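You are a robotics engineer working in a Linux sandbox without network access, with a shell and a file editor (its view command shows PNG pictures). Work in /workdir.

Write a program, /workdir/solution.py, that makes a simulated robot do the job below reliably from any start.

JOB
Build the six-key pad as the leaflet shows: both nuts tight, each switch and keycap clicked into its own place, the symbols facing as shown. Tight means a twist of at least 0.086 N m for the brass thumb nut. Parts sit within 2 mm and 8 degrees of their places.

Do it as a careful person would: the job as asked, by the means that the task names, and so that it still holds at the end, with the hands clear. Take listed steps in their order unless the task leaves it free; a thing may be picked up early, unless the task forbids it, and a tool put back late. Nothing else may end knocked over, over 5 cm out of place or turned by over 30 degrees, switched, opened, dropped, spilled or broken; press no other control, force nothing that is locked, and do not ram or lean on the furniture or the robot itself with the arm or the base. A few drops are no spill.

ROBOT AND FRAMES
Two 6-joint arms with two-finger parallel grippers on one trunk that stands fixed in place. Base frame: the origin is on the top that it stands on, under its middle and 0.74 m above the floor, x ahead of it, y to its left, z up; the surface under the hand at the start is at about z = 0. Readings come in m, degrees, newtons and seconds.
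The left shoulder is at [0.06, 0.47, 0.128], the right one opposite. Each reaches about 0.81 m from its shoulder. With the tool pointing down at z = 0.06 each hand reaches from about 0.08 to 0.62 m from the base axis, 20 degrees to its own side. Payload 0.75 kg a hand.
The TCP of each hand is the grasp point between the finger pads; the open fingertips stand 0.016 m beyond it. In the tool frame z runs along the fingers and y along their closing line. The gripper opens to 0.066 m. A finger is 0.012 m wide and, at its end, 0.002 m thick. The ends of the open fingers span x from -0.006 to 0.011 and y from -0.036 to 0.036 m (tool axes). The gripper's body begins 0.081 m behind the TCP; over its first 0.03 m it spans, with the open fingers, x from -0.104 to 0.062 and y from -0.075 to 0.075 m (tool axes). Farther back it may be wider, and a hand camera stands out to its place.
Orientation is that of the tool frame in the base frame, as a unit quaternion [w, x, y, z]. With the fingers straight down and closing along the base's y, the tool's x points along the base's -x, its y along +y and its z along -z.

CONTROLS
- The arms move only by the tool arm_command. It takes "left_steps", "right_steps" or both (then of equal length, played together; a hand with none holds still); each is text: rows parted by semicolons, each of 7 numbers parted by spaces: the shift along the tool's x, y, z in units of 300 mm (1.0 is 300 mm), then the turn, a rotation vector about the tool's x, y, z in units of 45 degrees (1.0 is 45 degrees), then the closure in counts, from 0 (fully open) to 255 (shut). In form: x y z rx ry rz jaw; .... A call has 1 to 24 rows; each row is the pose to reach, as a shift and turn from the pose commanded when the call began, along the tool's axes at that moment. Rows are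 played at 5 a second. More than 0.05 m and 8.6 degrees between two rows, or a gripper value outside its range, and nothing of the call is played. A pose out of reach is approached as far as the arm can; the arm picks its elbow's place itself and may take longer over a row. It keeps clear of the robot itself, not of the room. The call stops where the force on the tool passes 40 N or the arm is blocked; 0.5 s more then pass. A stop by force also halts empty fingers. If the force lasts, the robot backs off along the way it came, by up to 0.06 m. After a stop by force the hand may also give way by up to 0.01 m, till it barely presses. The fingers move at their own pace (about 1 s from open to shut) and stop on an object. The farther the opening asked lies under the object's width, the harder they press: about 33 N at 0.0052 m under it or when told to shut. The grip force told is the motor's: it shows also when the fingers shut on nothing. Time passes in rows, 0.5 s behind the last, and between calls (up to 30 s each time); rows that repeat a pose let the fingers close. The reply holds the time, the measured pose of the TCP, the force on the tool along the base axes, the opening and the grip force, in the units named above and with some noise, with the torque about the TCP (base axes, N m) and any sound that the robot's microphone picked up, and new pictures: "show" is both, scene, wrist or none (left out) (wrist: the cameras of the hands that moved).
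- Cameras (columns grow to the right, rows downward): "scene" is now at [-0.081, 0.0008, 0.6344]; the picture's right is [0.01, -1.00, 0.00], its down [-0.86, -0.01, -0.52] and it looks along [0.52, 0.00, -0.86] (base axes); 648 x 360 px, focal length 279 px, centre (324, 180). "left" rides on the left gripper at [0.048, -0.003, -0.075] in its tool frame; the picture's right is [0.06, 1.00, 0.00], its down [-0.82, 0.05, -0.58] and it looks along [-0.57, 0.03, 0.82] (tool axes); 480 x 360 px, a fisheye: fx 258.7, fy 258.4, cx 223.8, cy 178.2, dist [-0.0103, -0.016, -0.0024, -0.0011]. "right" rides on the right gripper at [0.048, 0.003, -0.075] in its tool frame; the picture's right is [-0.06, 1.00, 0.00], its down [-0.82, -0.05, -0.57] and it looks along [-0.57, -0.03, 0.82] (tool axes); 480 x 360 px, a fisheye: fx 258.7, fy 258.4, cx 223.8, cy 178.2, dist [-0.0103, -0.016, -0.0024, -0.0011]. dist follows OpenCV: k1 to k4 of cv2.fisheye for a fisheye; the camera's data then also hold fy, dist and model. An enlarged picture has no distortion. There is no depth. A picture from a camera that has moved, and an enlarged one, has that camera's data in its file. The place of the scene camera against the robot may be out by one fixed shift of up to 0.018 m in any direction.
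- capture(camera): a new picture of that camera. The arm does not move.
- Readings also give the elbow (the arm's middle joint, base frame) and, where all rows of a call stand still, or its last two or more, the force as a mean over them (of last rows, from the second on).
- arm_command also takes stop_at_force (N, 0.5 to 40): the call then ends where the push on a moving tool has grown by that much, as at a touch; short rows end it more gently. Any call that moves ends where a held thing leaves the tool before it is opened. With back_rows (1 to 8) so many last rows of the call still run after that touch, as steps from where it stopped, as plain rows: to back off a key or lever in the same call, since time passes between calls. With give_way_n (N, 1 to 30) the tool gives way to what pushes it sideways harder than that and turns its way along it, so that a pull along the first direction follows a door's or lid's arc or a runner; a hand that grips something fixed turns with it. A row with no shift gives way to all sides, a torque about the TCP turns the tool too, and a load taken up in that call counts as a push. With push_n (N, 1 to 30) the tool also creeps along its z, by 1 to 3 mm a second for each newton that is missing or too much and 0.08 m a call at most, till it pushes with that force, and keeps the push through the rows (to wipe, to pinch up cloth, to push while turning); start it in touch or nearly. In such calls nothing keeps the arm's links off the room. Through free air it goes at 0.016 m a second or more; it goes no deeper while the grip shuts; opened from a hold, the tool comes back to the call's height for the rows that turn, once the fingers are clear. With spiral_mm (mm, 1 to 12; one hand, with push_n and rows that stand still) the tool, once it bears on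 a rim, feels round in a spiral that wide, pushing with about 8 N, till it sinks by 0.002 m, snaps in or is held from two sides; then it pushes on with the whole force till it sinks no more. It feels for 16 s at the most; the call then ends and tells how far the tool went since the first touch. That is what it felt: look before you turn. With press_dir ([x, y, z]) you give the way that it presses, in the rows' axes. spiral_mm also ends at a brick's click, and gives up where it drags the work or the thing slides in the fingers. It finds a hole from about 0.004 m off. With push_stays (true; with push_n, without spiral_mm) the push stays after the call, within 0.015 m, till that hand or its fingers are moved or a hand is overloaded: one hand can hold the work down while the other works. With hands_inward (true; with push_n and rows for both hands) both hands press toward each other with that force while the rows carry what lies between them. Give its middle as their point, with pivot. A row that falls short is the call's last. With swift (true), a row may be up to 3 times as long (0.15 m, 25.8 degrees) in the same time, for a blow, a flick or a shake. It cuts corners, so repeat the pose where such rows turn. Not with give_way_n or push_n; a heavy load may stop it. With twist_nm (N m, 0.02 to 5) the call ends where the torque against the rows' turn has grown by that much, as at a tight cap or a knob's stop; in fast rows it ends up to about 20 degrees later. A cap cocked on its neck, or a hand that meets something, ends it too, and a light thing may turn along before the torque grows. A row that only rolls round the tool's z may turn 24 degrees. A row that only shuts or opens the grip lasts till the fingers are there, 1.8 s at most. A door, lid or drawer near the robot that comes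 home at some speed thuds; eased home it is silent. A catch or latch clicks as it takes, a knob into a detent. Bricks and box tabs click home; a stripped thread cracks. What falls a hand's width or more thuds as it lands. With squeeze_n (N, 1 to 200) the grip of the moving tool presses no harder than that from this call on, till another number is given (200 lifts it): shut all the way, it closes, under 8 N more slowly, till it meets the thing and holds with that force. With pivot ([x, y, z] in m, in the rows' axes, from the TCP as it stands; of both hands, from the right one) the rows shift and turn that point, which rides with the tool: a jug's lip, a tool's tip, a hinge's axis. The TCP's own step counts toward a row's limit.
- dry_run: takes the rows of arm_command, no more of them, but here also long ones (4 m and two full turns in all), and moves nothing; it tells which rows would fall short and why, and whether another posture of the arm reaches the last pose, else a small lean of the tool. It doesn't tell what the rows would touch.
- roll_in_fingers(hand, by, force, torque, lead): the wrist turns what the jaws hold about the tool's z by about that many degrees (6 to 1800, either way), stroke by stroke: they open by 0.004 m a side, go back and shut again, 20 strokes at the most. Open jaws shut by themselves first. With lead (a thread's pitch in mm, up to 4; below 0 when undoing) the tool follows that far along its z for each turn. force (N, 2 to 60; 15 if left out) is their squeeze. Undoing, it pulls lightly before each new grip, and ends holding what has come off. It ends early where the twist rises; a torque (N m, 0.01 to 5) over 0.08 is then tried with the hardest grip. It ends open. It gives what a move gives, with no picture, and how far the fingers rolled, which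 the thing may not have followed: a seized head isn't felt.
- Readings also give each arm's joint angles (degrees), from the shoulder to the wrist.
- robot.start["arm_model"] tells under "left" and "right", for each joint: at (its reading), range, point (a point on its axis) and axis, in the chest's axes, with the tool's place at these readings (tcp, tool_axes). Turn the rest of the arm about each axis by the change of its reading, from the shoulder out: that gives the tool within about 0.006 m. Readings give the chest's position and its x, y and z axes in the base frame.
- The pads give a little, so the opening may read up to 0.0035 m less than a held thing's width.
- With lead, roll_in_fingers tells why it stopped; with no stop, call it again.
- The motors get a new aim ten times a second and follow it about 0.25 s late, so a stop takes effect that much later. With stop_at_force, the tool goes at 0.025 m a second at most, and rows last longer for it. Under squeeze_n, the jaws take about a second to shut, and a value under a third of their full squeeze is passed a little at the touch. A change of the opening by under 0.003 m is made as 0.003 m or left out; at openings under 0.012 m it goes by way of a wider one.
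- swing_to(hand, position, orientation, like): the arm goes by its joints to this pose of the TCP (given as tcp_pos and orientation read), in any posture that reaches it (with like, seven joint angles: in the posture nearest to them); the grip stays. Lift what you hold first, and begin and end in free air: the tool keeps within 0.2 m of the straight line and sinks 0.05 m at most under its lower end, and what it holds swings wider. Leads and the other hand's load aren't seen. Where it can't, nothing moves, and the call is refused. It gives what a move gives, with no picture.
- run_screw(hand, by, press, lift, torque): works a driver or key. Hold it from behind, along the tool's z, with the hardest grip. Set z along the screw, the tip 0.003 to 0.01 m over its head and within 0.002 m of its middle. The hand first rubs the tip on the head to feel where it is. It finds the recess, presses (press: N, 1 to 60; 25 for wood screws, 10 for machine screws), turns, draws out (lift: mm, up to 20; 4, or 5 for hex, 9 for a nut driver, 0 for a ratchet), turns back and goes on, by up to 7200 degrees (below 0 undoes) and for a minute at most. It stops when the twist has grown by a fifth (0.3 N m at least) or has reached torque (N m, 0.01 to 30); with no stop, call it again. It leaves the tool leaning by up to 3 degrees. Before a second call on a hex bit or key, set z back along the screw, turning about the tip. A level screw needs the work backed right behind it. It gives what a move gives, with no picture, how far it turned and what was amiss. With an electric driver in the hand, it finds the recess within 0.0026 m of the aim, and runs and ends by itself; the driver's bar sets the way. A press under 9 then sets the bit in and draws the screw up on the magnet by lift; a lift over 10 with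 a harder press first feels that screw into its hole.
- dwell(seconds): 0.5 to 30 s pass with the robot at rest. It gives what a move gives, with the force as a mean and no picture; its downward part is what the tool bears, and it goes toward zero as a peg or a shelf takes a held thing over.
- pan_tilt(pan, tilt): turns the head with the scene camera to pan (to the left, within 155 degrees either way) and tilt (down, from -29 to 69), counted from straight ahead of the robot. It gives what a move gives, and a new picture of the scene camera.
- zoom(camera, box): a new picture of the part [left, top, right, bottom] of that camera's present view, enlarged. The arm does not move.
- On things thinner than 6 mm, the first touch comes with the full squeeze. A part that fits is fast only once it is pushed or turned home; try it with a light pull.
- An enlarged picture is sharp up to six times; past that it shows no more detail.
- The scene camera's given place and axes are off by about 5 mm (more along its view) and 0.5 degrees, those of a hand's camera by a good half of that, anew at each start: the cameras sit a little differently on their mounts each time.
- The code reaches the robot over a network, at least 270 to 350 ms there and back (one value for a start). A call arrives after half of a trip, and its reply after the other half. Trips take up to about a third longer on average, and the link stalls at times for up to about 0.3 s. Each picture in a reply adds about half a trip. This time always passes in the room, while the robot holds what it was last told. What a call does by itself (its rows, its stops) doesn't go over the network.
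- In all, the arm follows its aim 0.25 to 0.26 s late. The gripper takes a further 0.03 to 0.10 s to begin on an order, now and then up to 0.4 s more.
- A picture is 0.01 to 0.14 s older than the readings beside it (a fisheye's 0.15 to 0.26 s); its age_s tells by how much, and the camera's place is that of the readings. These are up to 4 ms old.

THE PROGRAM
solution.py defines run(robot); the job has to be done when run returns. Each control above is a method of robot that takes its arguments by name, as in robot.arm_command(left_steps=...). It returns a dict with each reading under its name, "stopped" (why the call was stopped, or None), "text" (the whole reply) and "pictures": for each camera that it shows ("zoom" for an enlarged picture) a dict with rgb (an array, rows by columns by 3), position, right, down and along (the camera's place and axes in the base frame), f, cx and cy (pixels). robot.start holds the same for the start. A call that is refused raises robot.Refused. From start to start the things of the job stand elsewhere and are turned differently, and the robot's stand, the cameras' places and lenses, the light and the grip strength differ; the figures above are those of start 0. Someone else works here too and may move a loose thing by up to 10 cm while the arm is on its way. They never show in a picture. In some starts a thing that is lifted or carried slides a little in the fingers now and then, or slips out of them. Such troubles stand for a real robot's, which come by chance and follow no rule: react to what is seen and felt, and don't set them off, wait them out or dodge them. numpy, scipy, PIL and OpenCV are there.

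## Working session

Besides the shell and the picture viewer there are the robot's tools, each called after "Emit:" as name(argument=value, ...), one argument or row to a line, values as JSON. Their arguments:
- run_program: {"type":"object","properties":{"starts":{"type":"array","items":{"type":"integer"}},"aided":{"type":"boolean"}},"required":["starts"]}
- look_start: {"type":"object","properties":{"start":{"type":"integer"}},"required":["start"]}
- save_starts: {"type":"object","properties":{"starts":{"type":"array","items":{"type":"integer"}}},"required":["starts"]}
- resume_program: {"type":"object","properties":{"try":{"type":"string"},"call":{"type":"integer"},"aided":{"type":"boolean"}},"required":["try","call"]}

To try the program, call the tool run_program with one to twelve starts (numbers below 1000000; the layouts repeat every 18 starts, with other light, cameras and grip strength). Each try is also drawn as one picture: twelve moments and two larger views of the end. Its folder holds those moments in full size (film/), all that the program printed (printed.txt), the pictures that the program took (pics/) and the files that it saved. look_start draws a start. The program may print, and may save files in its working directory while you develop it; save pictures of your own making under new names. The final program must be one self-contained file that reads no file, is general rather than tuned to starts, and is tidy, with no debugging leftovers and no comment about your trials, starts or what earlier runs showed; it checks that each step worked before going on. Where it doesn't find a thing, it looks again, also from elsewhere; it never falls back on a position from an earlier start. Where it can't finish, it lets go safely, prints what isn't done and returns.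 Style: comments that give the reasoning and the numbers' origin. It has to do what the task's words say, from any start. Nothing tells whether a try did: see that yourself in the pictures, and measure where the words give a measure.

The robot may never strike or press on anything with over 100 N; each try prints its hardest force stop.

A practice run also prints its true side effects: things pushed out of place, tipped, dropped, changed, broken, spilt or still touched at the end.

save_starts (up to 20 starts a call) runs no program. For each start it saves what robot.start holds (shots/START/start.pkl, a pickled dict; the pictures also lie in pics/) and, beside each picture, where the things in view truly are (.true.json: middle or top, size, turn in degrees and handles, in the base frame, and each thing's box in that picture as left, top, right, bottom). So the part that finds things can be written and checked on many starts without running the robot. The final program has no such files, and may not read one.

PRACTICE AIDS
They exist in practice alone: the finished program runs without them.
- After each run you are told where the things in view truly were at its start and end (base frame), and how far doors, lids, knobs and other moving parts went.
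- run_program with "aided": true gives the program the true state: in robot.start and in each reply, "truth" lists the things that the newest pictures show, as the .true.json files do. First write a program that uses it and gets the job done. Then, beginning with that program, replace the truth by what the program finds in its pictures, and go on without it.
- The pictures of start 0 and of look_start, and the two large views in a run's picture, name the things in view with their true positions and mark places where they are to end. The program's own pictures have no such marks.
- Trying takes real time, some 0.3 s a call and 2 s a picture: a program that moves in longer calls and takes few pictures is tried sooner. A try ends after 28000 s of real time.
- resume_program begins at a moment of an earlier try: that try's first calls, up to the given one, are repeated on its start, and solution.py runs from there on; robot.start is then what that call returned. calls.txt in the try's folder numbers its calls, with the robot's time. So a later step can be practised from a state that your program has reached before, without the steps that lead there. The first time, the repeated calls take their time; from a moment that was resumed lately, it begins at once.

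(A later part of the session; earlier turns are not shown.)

View /workdir/pics/m1.png

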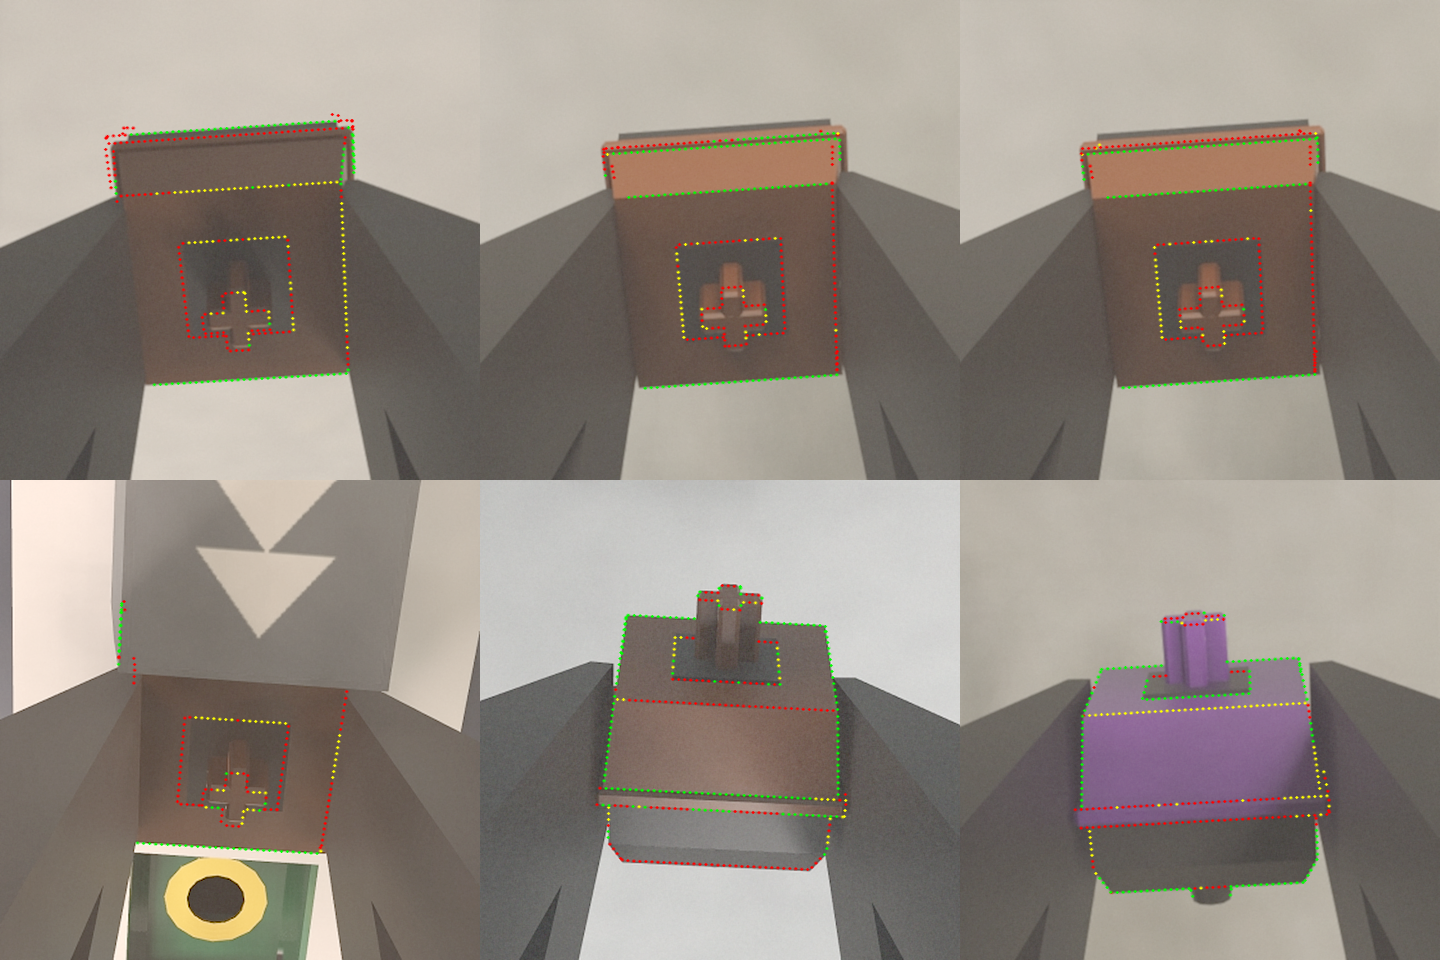

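```bash
cd /workdir; wc -l src/*; cat src/a_geometry.py src/b_shapes.py src/c_vision.py
```

```text
      0 src/__pycache__
     95 src/a_geometry.py
    263 src/b_shapes.py
    220 src/c_vision.py
     70 src/d_arm.py
    197 src/e_things.py
    300 src/f_survey.py
    328 src/g_hand.py
    203 src/h_plan.py
    168 src/i_sight.py
    213 src/j_skills.py
    236 src/k_job.py
   2293 total
import copy
from collections import Counter
from contextlib import suppress
from functools import partial
from itertools import islice, product

import cv2
import numpy as np
from scipy.optimize import linear_sum_assignment
from scipy.spatial import ConvexHull
from scipy.spatial.transform import Rotation

MM = 1e-3
DEG = np.pi / 180


# ---------------------------------------------------------------- poses (4 x 4, metres)

def pose(R=None, p=None):
    T = np.eye(4)
    if R is not None:
        T[:3, :3] = R
    if p is not None:
        T[:3, 3] = p
    return T


def shift(x=0.0, y=0.0, z=0.0):
    return pose(p=(x, y, z))


def rotation(vector):
    return cv2.Rodrigues(np.array(vector, float))[0]


def turn(axis, degrees):
    return pose(rotation(np.eye(3)["xyz".index(axis)] * degrees * DEG))


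def swivel(T, degrees):
    """A pose turned about the vertical through its own origin."""
    return pose(turn("z", degrees)[:3, :3] @ T[:3, :3], T[:3, 3])


def flat(T):
    """A pose laid level on the table."""
    return shift(*T[:2, 3]) @ turn("z", bearing(T[:3, 0]))


def inverse(T):
    return pose(T[:3, :3].T, -T[:3, :3].T @ T[:3, 3])


def apply(T, points):
    return np.asarray(points) @ T[:3, :3].T + T[:3, 3]


def from_vector(x):
    """Pose from a shift and a rotation vector."""
    return pose(rotation(x[3:]), x[:3])


def to_vector(T):
    return np.r_[T[:3, 3], Rotation.from_matrix(T[:3, :3]).as_rotvec()]


def distance(A, B):
    return float(np.linalg.norm(A[:3, 3] - B[:3, 3]))


def angle(A, B):
    """Degrees between the orientations of two poses."""
    return float(np.arccos(np.clip((np.trace(A[:3, :3].T @ B[:3, :3]) - 1) / 2, -1, 1)) / DEG)


def tilt(T):
    """Degrees between a pose's z axis and the vertical."""
    return float(np.arccos(np.clip(T[2, 2], -1, 1)) / DEG)


def bearing(v):
    return float(np.arctan2(v[1], v[0]) / DEG)


def wrap(degrees, period=360):
    return (degrees + period / 2) % period - period / 2


def unit(v):
    return v / (np.linalg.norm(v, axis=-1, keepdims=True) + 1e-12)


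def nearest_rotation(M):
    u, _, vt = np.linalg.svd(M)
    return u @ vt
from a_geometry import *


# ---------------------------------------------------------------- wire models

def rect(w, d, z, x=0.0, y=0.0):
    return np.array([[x + w / 2, y + d / 2, z], [x - w / 2, y + d / 2, z],
                     [x - w / 2, y - d / 2, z], [x + w / 2, y - d / 2, z]])


def ring(r, z, x=0.0, y=0.0, n=24):
    a = np.arange(n) * 2 * np.pi / n
    return np.c_[x + r * np.cos(a), y + r * np.sin(a), np.full(n, z)]


class Shape:
    """What a camera can see of a thing: straight edges, and convex solids that hide edges.

    Built in millimetres, kept in metres. An edge is a row of its two ends and, on a round
    wall, the normals of the two facets beside it: such an edge shows only on the outline.
    """

    def __init__(self):
        self.edges = np.zeros((0, 12))
        self.solids, self.hulls = [], []      # each solid's planes, and its corners
        self.corners = np.zeros((0, 3))

    @property
    def radius(self):
        return np.linalg.norm(self.edges[:, :3], axis=1).max()

    def line(self, a, b, normals=(0,) * 6):
        self.edges = np.r_[self.edges, [np.r_[np.multiply(a, MM), np.multiply(b, MM), normals]]]
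        return self

    def loop(self, points):
        for a, b in zip(points, np.roll(points, -1, 0)):
            self.line(a, b)
        return self

    def solid(self, *outlines):
        points = np.concatenate(outlines) * MM
        self.solids.append(np.unique(ConvexHull(points).equations.round(7), axis=0))
        self.hulls.append(points)
        self.corners = np.r_[self.corners, points]
        return self

    def prism(self, low, high, smooth=False, loops=(True, True)):
        self.solid(low, high)
        for outline, drawn in zip((low, high), loops):
            if drawn:
                self.loop(outline)
        n = unit(np.cross(np.roll(low, -1, 0) - low, high - low))
        for i in range(len(low)):
            self.line(low[i], high[i], np.r_[n[i - 1], n[i]] if smooth else (0,) * 6)
        return self

    def box(self, w, d, bottom, top, x=0.0, y=0.0, loops=(True, True)):
        return self.prism(rect(w, d, bottom, x, y), rect(w, d, top, x, y), loops=loops)

    def add(self, other, T=np.eye(4), edges=True):
        """Joins another shape at pose T; without its edges it only hides things."""
        R = T[:3, :3]
        if edges:
            e = other.edges
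            moved = np.c_[apply(T, e[:, :3]), apply(T, e[:, 3:6]), e[:, 6:9] @ R.T, e[:, 9:] @ R.T]
            self.edges = np.r_[self.edges, moved]
            self.corners = np.r_[self.corners, apply(T, other.corners)]
        self.solids += [planes @ inverse(T) for planes in other.solids]
        return self

    def hides(self, points, eye):
        """Which of the points are hidden from the eye (both in the shape's frame)."""
        hidden = np.zeros(len(points), bool)
        for planes in self.solids:
            # Clip each line of sight against the solid, shrunk so that its own edges stay out.
            depth = points @ planes[:, :3].T + planes[:, 3] + 0.06 * MM
            rate = (eye - points) @ planes[:, :3].T
            rate[np.abs(rate) < 1e-12] = 1e-12
            t = -depth / rate
            hidden |= np.where(rate < 0, t, 0).max(1).clip(0) < np.where(rate > 0, t, 1).min(1).clip(None, 1)
        return hidden

    def samples(self, step):
        """Points along all edges, no more than `step` apart."""
        return np.concatenate([np.linspace(a, b, int(np.linalg.norm(a - b) / step) + 2)[1:]
                               for a, b in zip(self.edges[:, :3], self.edges[:, 3:6])])

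    def clearance(self, points):
        """How far each point stays outside the solids, at least; negative inside one."""
        return np.min([(points @ planes[:, :3].T + planes[:, 3]).max(1) for planes in self.solids], axis=0)


# All sizes (mm) were measured by fitting these models to enlarged hand-camera pictures.
# The pad's frame: origin under the base's middle, x along the row of keys, orange stripe at -y.
STUD_X = (-75.0, 75.0)
KEY_X = tuple(19.0 * (i - 2.5) for i in range(6))
DECK_Z, SEAT_Z, STUD_TOP = 15.0, 19.0, 31.0
BOARD_THICK, PLATE_THICK, NUT_HEIGHT, CAP_HEIGHT = 1.6, 5.0, 12.0, 11.0
HOUSING_TOP, STEM_TOP = 6.65, 10.8
PLATE_TOP = SEAT_Z + BOARD_THICK + PLATE_THICK


def rounded(w, d, r, z):
    arc = ring(r, 0, n=16)
    return np.array([corner + arc[(4 * i + k) % 16]
                     for i, corner in enumerate(rect(w - 2 * r, d - 2 * r, z)) for k in range(5)])


def base_shape():
    foot, rim, deck = rounded(189.8, 83.9, 8, 1), rounded(189.8, 83.9, 8, 12), rounded(186.2, 80.1, 6.5, DECK_Z)
    s = Shape().solid(foot, rim, deck)
    # The chamfer's edges count only against the table: the near ones are faint and mislead.
    for i in range(len(rim)):
        wall, chamfer = (unit(np.cross(rim[i] - rim[i - 1], up)) for up in ((0, 0, 1), deck[i] - rim[i]))
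        s.line(rim[i - 1], rim[i], np.r_[wall, chamfer]).line(deck[i - 1], deck[i], np.r_[chamfer, 0, 0, 1])
    for y in (-9, 9):
        s.box(120, 3.1, DECK_Z, 18.7, y=y)
    for x in STUD_X:
        s.prism(ring(6.03, DECK_Z, x, n=6), ring(6.03, 18.9, x, n=6))
        s.prism(ring(2.05, SEAT_Z, x, n=12), ring(2.05, STUD_TOP - 1.1, x, n=12), True, (False, False))
        s.prism(ring(2.05, STUD_TOP - 1.1, x, n=12), ring(1.22, STUD_TOP, x, n=12), True, (False, True))
    return s.loop(rect(170.2, 5.15, DECK_Z + 0.05, y=-33.95))


def rings_shape(places):
    """The circuit board's holes with their gilt rings."""
    s = Shape()
    for x in places:
        s.loop(ring(4.1, BOARD_THICK, x, n=16)).loop(ring(2.3 if x in STUD_X else 2.16, BOARD_THICK, x, n=16))
    return s


def board_shape():
    top = BOARD_THICK
    s = rings_shape(STUD_X + KEY_X).solid(rect(170, 32, 0), rect(170, 32, top))
    s.solid(rect(34, 20, 0, -43, 24), rect(34, 20, top, -43, 24))      # the tab
    s.solid(rect(28, 13, top, -43, 27), rect(28, 13, 5, -43, 27))      # the socket and the chip on it
    s.solid(rect(110, 8, -1.8), rect(110, 8, 0))                       # the switches' sockets underneath
    outline = np.array([(85, 16), (-26, 16), (-26, 34), (-60, 34), (-60, 16), (-85, 16), (-85, -16), (85, -16)])
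    for z in (0, top):
        s.loop(np.c_[outline, np.full(8, z)])
    return s


def plate_shape():
    top, hole = PLATE_THICK, 14.24
    s = Shape().box(170, 32, 0, top)
    for x in STUD_X:
        s.loop(ring(2.2, top, x, n=16))
    for x in KEY_X:
        s.loop(rect(hole, hole, top, x))
    # The holes can be seen through: only two rails and the bars between them hide anything.
    ends = np.r_[-85, np.add.outer(KEY_X, (-hole / 2, hole / 2)).ravel(), 85].reshape(-1, 2)
    bars = [(b - a, 32, (a + b) / 2, 0) for a, b in ends] + [(170, 16 - hole / 2, 0, y * (8 + hole / 4)) for y in (-1, 1)]
    s.solids = [Shape().box(w, d, 0, top, x, y).solids[0] for w, d, x, y in bars]
    return s


def nut_shape():
    s = Shape().prism(ring(9, 3), ring(9, NUT_HEIGHT), True).loop(ring(2.42, NUT_HEIGHT, n=16))
    return s.solid(ring(4, 0, n=8), ring(4, 3, n=8))


def plus(long, short, z):
    a, b = long / 2, short / 2
    return np.array([(x * c - y * s, x * s + y * c, z) for c, s in ((1, 0), (0, 1), (-1, 0), (0, -1))
                     for x, y in ((a, -b), (a, b), (b, b))])


def switch_shape():
    """Origin in the middle of the flange's underside, which comes to lie on the plate."""
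    s = Shape().prism(ring(1.25, -7.9, n=12), ring(1.82, -4.9, n=12), True, (False, False))
    s.prism(rect(12.2, 12.2, -4.9), rect(13.95, 13.95, -3.05), loops=(True, False))
    s.box(13.95, 13.95, -3.05, 0, loops=(False, False)).box(15.5, 15.5, 0, 1.17)
    s.prism(rect(14.55, 14.55, 1.17), rect(13.46, 13.46, HOUSING_TOP), loops=(False, True))
    s.loop(rect(6.7, 6.7, HOUSING_TOP)).loop(plus(4, 1.35, STEM_TOP))
    for w, d in ((4, 1.35), (1.35, 4)):
        s.solid(rect(w, d, HOUSING_TOP), rect(w, d, STEM_TOP))
    return s


def triangle(back, point):
    return np.array([(back, -3.83, 0), (point, 0, 0), (back, 3.83, 0)])


def cap_shape(symbol=()):
    s = Shape().prism(rect(17.8, 17.8, 0), rect(15.5, 15.5, CAP_HEIGHT))
    for outline in symbol:
        s.loop(outline + (0, 0, CAP_HEIGHT + 0.1))
    return s


SYMBOLS = {"white": [triangle(4.97, 0), triangle(0, -4.97)],
           "teal": [triangle(-2.94, 4.43)],
           "grey": [triangle(-4.97, 0), triangle(0, 4.97)],
           "orange": [rect(6.44, 6.44, 0)],
           "black": [rect(8.8, 2.08, 0)],
           "pink": [plus(8.8, 2.08, 0)]}


def tray_shape():
    s = Shape().box(134, 84, 0, 12)
    for x in (-46, 0, 46):
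        s.loop(rect(14.4, 14.4, 12, x, -24)).loop(rect(14.4, 14.4, 12, x, 24))
    return s


def stand_shape():
    s = Shape().box(129, 50, 0, 3, loops=(False, True))
    for x in (-57.5, 57.5):
        s.box(7.7, 49.5, 3, 14, x, loops=(False, True))
    return s


def leaflet_shape():
    """An A3 card that leans back by 30 degrees; origin in the middle of its foot, x to its back."""
    face = np.array([(0, 211, 0), (0, -211, 0), (151, -211, 261.5), (151, 211, 261.5)])
    return Shape().loop(face).solid(face, face[:2] + (200, 0, 0))


# The tool's frame has its origin between the very ends of the fingers, as found by touching the table.

def both_fingers(gap, *points):
    """Points of a finger (y outward from its pad) on both sides, at an opening of `gap` mm."""
    return [np.array([(x, side * (gap / 2 + y), z) for x, y, z in points]) for side in (-1, 1)]


def finger_shape(gap):
    """The fingers' outline near their tips, as the hand's camera sees it."""
    s = Shape()
    for front, outer, rear, knee, root in both_fingers(gap, (4.5, 0.17, 1.8), (4.5, 1.74, 1.8), (-4.82, -0.12, 0.06),
                                                       (9.73, 11.5, -22.5), (-15.7, 2.94, -29.5)):
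        s.line(front, rear).line(front, outer).line(outer, knee).line(rear, root)
    return s


def finger_screen(gap):
    """What the fingers hide from the hand's camera, with about 0.4 mm to spare."""
    s = Shape()
    for points in both_fingers(gap, (5.7, -0.3, 0.4), (5.7, 2.1, 0.4), (-5.2, -0.5, 0.4), (-5.2, 2.5, 0.4),
                               (18, 27, -60), (18, 5, -60), (-33, 7, -75), (-33, 45, -75)):
        s.solid(points)
    for points in both_fingers(gap, (23, 8, -56), (23, 36, -56), (27, 8, -70), (27, 36, -70),
                               (-28, 8, -95), (-28, 50, -95)):
        s.solid(points)
    return s


def finger_body():
    """Points on the hull of the finger at +y, with the jaws shut."""
    s = Shape()
    sections = [np.array([(front, inner, z), (rear, inner, z), (rear, outer, z), ((front + rear) / 2, outer, z),
                          (front, outer, z)])
                for z, rear, front, inner, outer in ((0, -5.5, 5.5, 0, 2), (-25, -15, 12, 2, 13), (-70, -33, 29, 6, 30))]
    tip = Shape().prism(sections[0], sections[1], loops=(True, False))
    return np.r_[tip.samples(2.5 * MM), s.prism(sections[1], sections[2]).samples(8 * MM)]


def gripper_body():
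    """Points on the rail, the camera and the bracket opposite it."""
    s = Shape().box(68, 152, -122, -92, -2).box(34, 30, -112, -84, 47).box(80, 52, -145, -108, -70)
    return s.samples(12 * MM)
from b_shapes import *


# ---------------------------------------------------------------- pictures and model fitting

class Picture:
    """A camera's picture with its lens; `pose` is the camera's pose in the robot's base frame."""

    def __init__(self, data):
        self.rgb = data["rgb"]
        self.height, self.width = self.rgb.shape[:2]
        axes = np.stack([data["right"], data["down"], data["along"]], 1)
        self.pose = pose(nearest_rotation(axes), data["position"])
        self.focal = np.array([data["f"], data.get("fy", data["f"])])
        self.centre = np.array([data["cx"], data["cy"]]) - 0.5      # pixel middles count from 0.5
        self.fisheye = data.get("dist")
        self.smooth = cv2.GaussianBlur(self.rgb.astype(np.float32), (0, 0), 1.0)

    def around(self, point, radius):
        """The part of this picture that lies within `radius` (m) of a point."""
        middle, half = self.project(point)[0], radius / self.grain(point)
        (u0, v0), (u1, v1) = np.clip([middle - half, middle + half], 0, (self.width, self.height)).astype(int)
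        part = copy.copy(self)
        part.rgb, part.smooth = self.rgb[v0:v1, u0:u1], self.smooth[v0:v1, u0:u1]
        part.height, part.width, part.centre = v1 - v0, u1 - u0, self.centre - (u0, v0)
        return part

    def grain(self, point):
        """Metres to a pixel at a point."""
        seen = apply(inverse(self.pose), point)
        return (seen[2] if self.fisheye is None else np.linalg.norm(seen)) / self.focal[0]

    def _bend(self, theta):
        return 1 + sum(k * theta ** (2 * i + 2) for i, k in enumerate(self.fisheye))

    def pixels(self, points):
        """Where points, given in the camera's frame, show."""
        if self.fisheye is None:
            return points[:, :2] / np.maximum(points[:, 2:], 1e-4) * self.focal + self.centre
        r = np.hypot(points[:, :1], points[:, 1:2]) + 1e-12
        theta = np.arctan2(r, points[:, 2:])
        return points[:, :2] / r * theta * self._bend(theta) * self.focal + self.centre

    def rays(self, pixels):
        m = (np.atleast_2d(pixels) - self.centre) / self.focal
        if self.fisheye is None:
            return unit(np.c_[m, np.ones(len(m))])
        bent = theta = np.linalg.norm(m, axis=1, keepdims=True) + 1e-12
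        for _ in range(6):
            theta = bent / self._bend(theta)
        return np.c_[m / bent * np.sin(theta), np.cos(theta)]

    def project(self, points):
        return self.pixels(apply(inverse(self.pose), np.atleast_2d(points)))

    def on_level(self, pixels, z):
        """Where the pixels' rays meet the level plane at height z."""
        rays = self.rays(pixels) @ self.pose[:3, :3].T
        return self.pose[:3, 3] + rays * ((z - self.pose[2, 3]) / np.minimum(rays[:, 2:], -1e-3))

    def inside(self, pixels, margin=3):
        return ((pixels > margin) & (pixels < np.array([self.width, self.height]) - 1 - margin)).all(1)


class Outline:
    """Points every few pixels along the edges of a shape at pose T that a picture shows."""

    def __init__(self, picture, shape, T, step=5.0, screen=None, clip=True):
        view = inverse(picture.pose) @ T
        eye, e = inverse(view)[:3, 3], shape.edges
        sight = eye - e[:, :3]
        sides = (e[:, 6:9] * sight).sum(1) * (e[:, 9:] * sight).sum(1)
        a, b = apply(view, e[:, :3]), apply(view, e[:, 3:6])
        length = np.linalg.norm(picture.pixels(a) - picture.pixels(b), axis=1).clip(0, 3000)
        # Carrying the remainder from edge to edge samples a ring of short edges evenly, too.
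        reach = np.cumsum(np.where(sides <= 0, length, 0))
        at = np.arange(step / 2, reach[-1], step)
        i = np.searchsorted(reach, at)
        along = e[i, 3:6] - e[i, :3]
        points = e[i, 3:6] - along * ((reach[i] - at) / length[i])[:, None]
        seen = apply(view, points)
        keep = (seen[:, 2] > 0.01) & (picture.inside(picture.pixels(seen)) | (not clip))
        keep[keep] = ~shape.hides(points[keep], eye)
        if screen is not None:
            keep[keep] = ~screen.hides(apply(T, points[keep]), picture.pose[:3, 3])
        self.picture, self.points, self.edge = picture, points[keep], i[keep]
        self.pixels = picture.pixels(seen[keep])
        self.tangents = unit(picture.pixels(apply(view, self.points + unit(along[keep]) * 1e-4)) - self.pixels)
        self.normals = self.tangents[:, ::-1] * (-1, 1)

    def match(self, radius):
        """Finds the picture's edge across each point, within `radius` pixels."""
        offsets = np.arange(-radius - 1, radius + 1.01, 0.5)
        profile = 0
        for slide in (-1.5, 0, 1.5):
            at = (self.pixels + self.tangents * slide)[:, None] + self.normals[:, None] * offsets[:, None]
            profile = profile + cv2.remap(self.picture.smooth, at.astype(np.float32), None, cv2.INTER_LINEAR,
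                                          borderMode=cv2.BORDER_REPLICATE) / 3
        # The grain grows with the root of the brightness, so slopes are judged against that.
        profile = profile * 4 / np.sqrt(profile.mean(1, keepdims=True) + 8)
        slope = np.linalg.norm(profile[:, 2:] - profile[:, :-2], axis=2)
        before, here, after, offsets = slope[:, :-2], slope[:, 1:-1], slope[:, 2:], offsets[2:-2]
        merit = ((here >= before) & (here >= after)) * here / (here + 3) * np.exp(-0.8 * (offsets / radius) ** 2)
        best = np.arange(len(merit)), merit.argmax(1)
        a, b, c = before[best], here[best], after[best]
        offset = offsets[best[1]] + 0.5 * np.clip(0.5 * (a - c) / np.minimum(a - 2 * b + c, -1e-6), -1, 1)
        self.found = self.pixels + self.normals * offset[:, None]
        self.weights = (merit[best] > 0) * (b > 0.8) * (b / (b + 2)) ** 2      # 0.8: the grain's slope

    def misfit(self, T):
        """Distances (pixels) to the found edges at pose T, and their change with a step of T."""
        view = inverse(self.picture.pose) @ T
        seen = apply(view, self.points)
        pixels = self.picture.pixels(seen)
        pull = np.stack([((self.picture.pixels(seen + axis * 1e-6) - pixels) * self.normals).sum(1) / 1e-6
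                         for axis in view[:3, :3].T], 1)
        return ((self.found - pixels) * self.normals).sum(1), np.c_[pull, np.cross(self.points, pull)]


class Fit:
    """A fitted pose, the share of the model's edges that the pictures confirm, and its information."""

    def __init__(self, T, share=0.0, count=0, information=np.zeros((6, 6))):
        self.pose, self.share, self.count, self.information = T, share, count, information


def near(metres, degrees):
    """A prior: the pose is about as guessed, on all axes or on each. Priors give standard deviations."""
    return lambda guess, T: to_vector(inverse(guess) @ T) / np.r_[np.ones(3) * metres, np.ones(3) * degrees * DEG]


def resting(metres, degrees):
    """A prior: height and tilt are about as guessed, place and turn on the table are free."""
    return lambda guess, T: np.r_[(T[:3, 3] - guess[:3, 3]) / (0.3, 0.3, metres),
                                  np.cross(T[2, :3], guess[2, :3]) / (degrees * DEG)]


def refine(picture, shape, T, prior, radii=(5, 3, 2, 2), screen=None):
    """Moves a shape from pose T till its edges lie on the picture's; prior(T) holds it back."""
    step = np.clip(shape.radius / picture.grain(T[:3, 3]) / 8, 2, 5)
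    for radius in radii:
        outline = Outline(picture, shape, T, step, screen)
        if len(outline.points) < 12:
            return Fit(T)
        outline.match(radius)
        found, known = outline.weights, prior(T)
        slope = np.stack([(prior(T @ from_vector(step * 1e-6)) - known) / 1e-6 for step in np.eye(6)], 1)
        for width in (0.5, 0.3, 0.2, 0.2):
            misfit, J = outline.misfit(T)
            # Neighbouring points share their errors, so ten of them count as one of 1 px.
            weights = 0.1 * found / (1 + (misfit / max(0.5, radius * width)) ** 2)
            information = J.T @ (J * weights[:, None])
            T = T @ from_vector(np.linalg.solve(information + slope.T @ slope + np.eye(6),
                                                J.T @ (misfit * weights) - slope.T @ prior(T)))
    return Fit(T, float(np.mean((np.abs(misfit) < 1) * np.minimum(1, found / 0.4))), len(found), information)


class EdgeMap:
    """A shrunken picture's edge strength in eight directions, to try many poses quickly."""

    def __init__(self, picture, shrink, reach, blind=None):
        self.picture, self.shrink, self.reach = picture, shrink, int(np.ceil(reach / shrink))
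        size = round(picture.width / shrink), round(picture.height / shrink)
        self.scale = np.divide(size, (picture.width, picture.height))
        small = cv2.resize(picture.rgb.astype(np.float32), size, interpolation=cv2.INTER_AREA)
        small = cv2.GaussianBlur(8 * np.sqrt(small + 8), (0, 0), 0.8)
        gx, gy = cv2.Sobel(small, -1, 1, 0) / 8, cv2.Sobel(small, -1, 0, 1) / 8
        xx, xy, yy = (gx * gx).sum(2), (gx * gy).sum(2), (gy * gy).sum(2)
        strength = np.sqrt(xx + yy)
        if blind is not None:
            strength *= 1 - cv2.resize(blind, size, interpolation=cv2.INTER_NEAREST)
        self.pad = 2 * self.reach + 1
        self.maps = []
        for a in np.arange(8) * np.pi / 4:
            agree = ((xx - yy) * np.cos(a) + 2 * xy * np.sin(a)) / (xx + yy + 1e-6)
            merit = np.maximum(agree, 0) ** 2 * strength ** 2 / (strength ** 2 + 2.0 ** 2)
            self.maps.append(np.pad(merit.astype(np.float32), self.pad, constant_values=0.1))

    def slide(self, shape, T, screen=None):
        """The best merit of the shape's outline when slid over the picture, and the pose for it."""
        outline = Outline(self.picture, shape, T, 2.5 * self.shrink, screen, clip=False)
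        r = self.reach
        at = np.round((outline.pixels + 0.5) * self.scale - 0.5).astype(int) + self.pad
        near = ((at >= r) & (at < np.array(self.maps[0].shape[::-1]) - r)).all(1)
        if near.sum() < 8:
            return 0.0, T
        bins = np.round(np.arctan2(outline.normals[:, 1], outline.normals[:, 0]) / (np.pi / 8)).astype(int) % 8
        total = sum(self.maps[k][v - r:v + r + 1, u - r:u + r + 1] for (u, v), k in zip(at[near], bins[near]))
        v, u = np.unravel_index(total.argmax(), total.shape)
        middle = apply(inverse(self.picture.pose) @ T, outline.points[near].mean(0))
        ray = self.picture.rays(self.picture.pixels(middle[None]) + (np.array([u, v]) - r) / self.scale)[0]
        step = self.picture.pose[:3, :3] @ (ray * middle[2] / ray[2] - middle)
        return float(total.max() / (near.sum() + 5)), shift(*step) @ T


def search(picture, shape, guesses, reach, detail, prior, screen=None, tries=3):
    """The best fit that starts within `reach` (m) of one of the guessed poses.

    `detail` (m) is how far a guess's outline may be off in form; it sets the coarseness.
    """
    grain = picture.grain(guesses[0][:3, 3])
    shrink = max(1.0, detail / grain)
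    edges = EdgeMap(picture, shrink, reach / grain)
    ranked = sorted(((*edges.slide(shape, guess, screen), guess) for guess in guesses), key=lambda found: -found[0])
    radii = [r for r in (16, 10, 6, 4) if r < 3.5 * shrink] + [3, 2, 2]
    return max((refine(picture, shape, T, partial(prior, guess), radii, screen) for _, T, guess in ranked[:tries]),
               key=lambda fit: fit.share)


def search_closely(picture, shape, guesses, reach, detail, prior, screen=None, tries=3):
    """A search, and a finer one around its result: close parallel edges easily catch a fit."""
    fit = search(picture, shape, guesses, reach, detail, prior, screen, tries)
    guess = min(guesses, key=lambda T: angle(T, fit.pose))
    grain = picture.grain(fit.pose[:3, 3])
    step = 4 * grain / shape.radius         # moves the outline by about four pixels
    sight = fit.pose[:3, 3] - picture.pose[:3, 3]
    nearby = [fit.pose] + [shift(*sight * s) @ fit.pose for s in (-step, step)]
    nearby += [fit.pose @ pose(rotation(axis * s)) for axis in np.eye(3) for s in (-step, step)]
    finer = search(picture, shape, nearby, 16 * grain, 2.5 * grain, lambda _, T: prior(guess, T), screen)
    return max(fit, finer, key=lambda found: found.share)wc: src/__pycache__: Is a directory
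```

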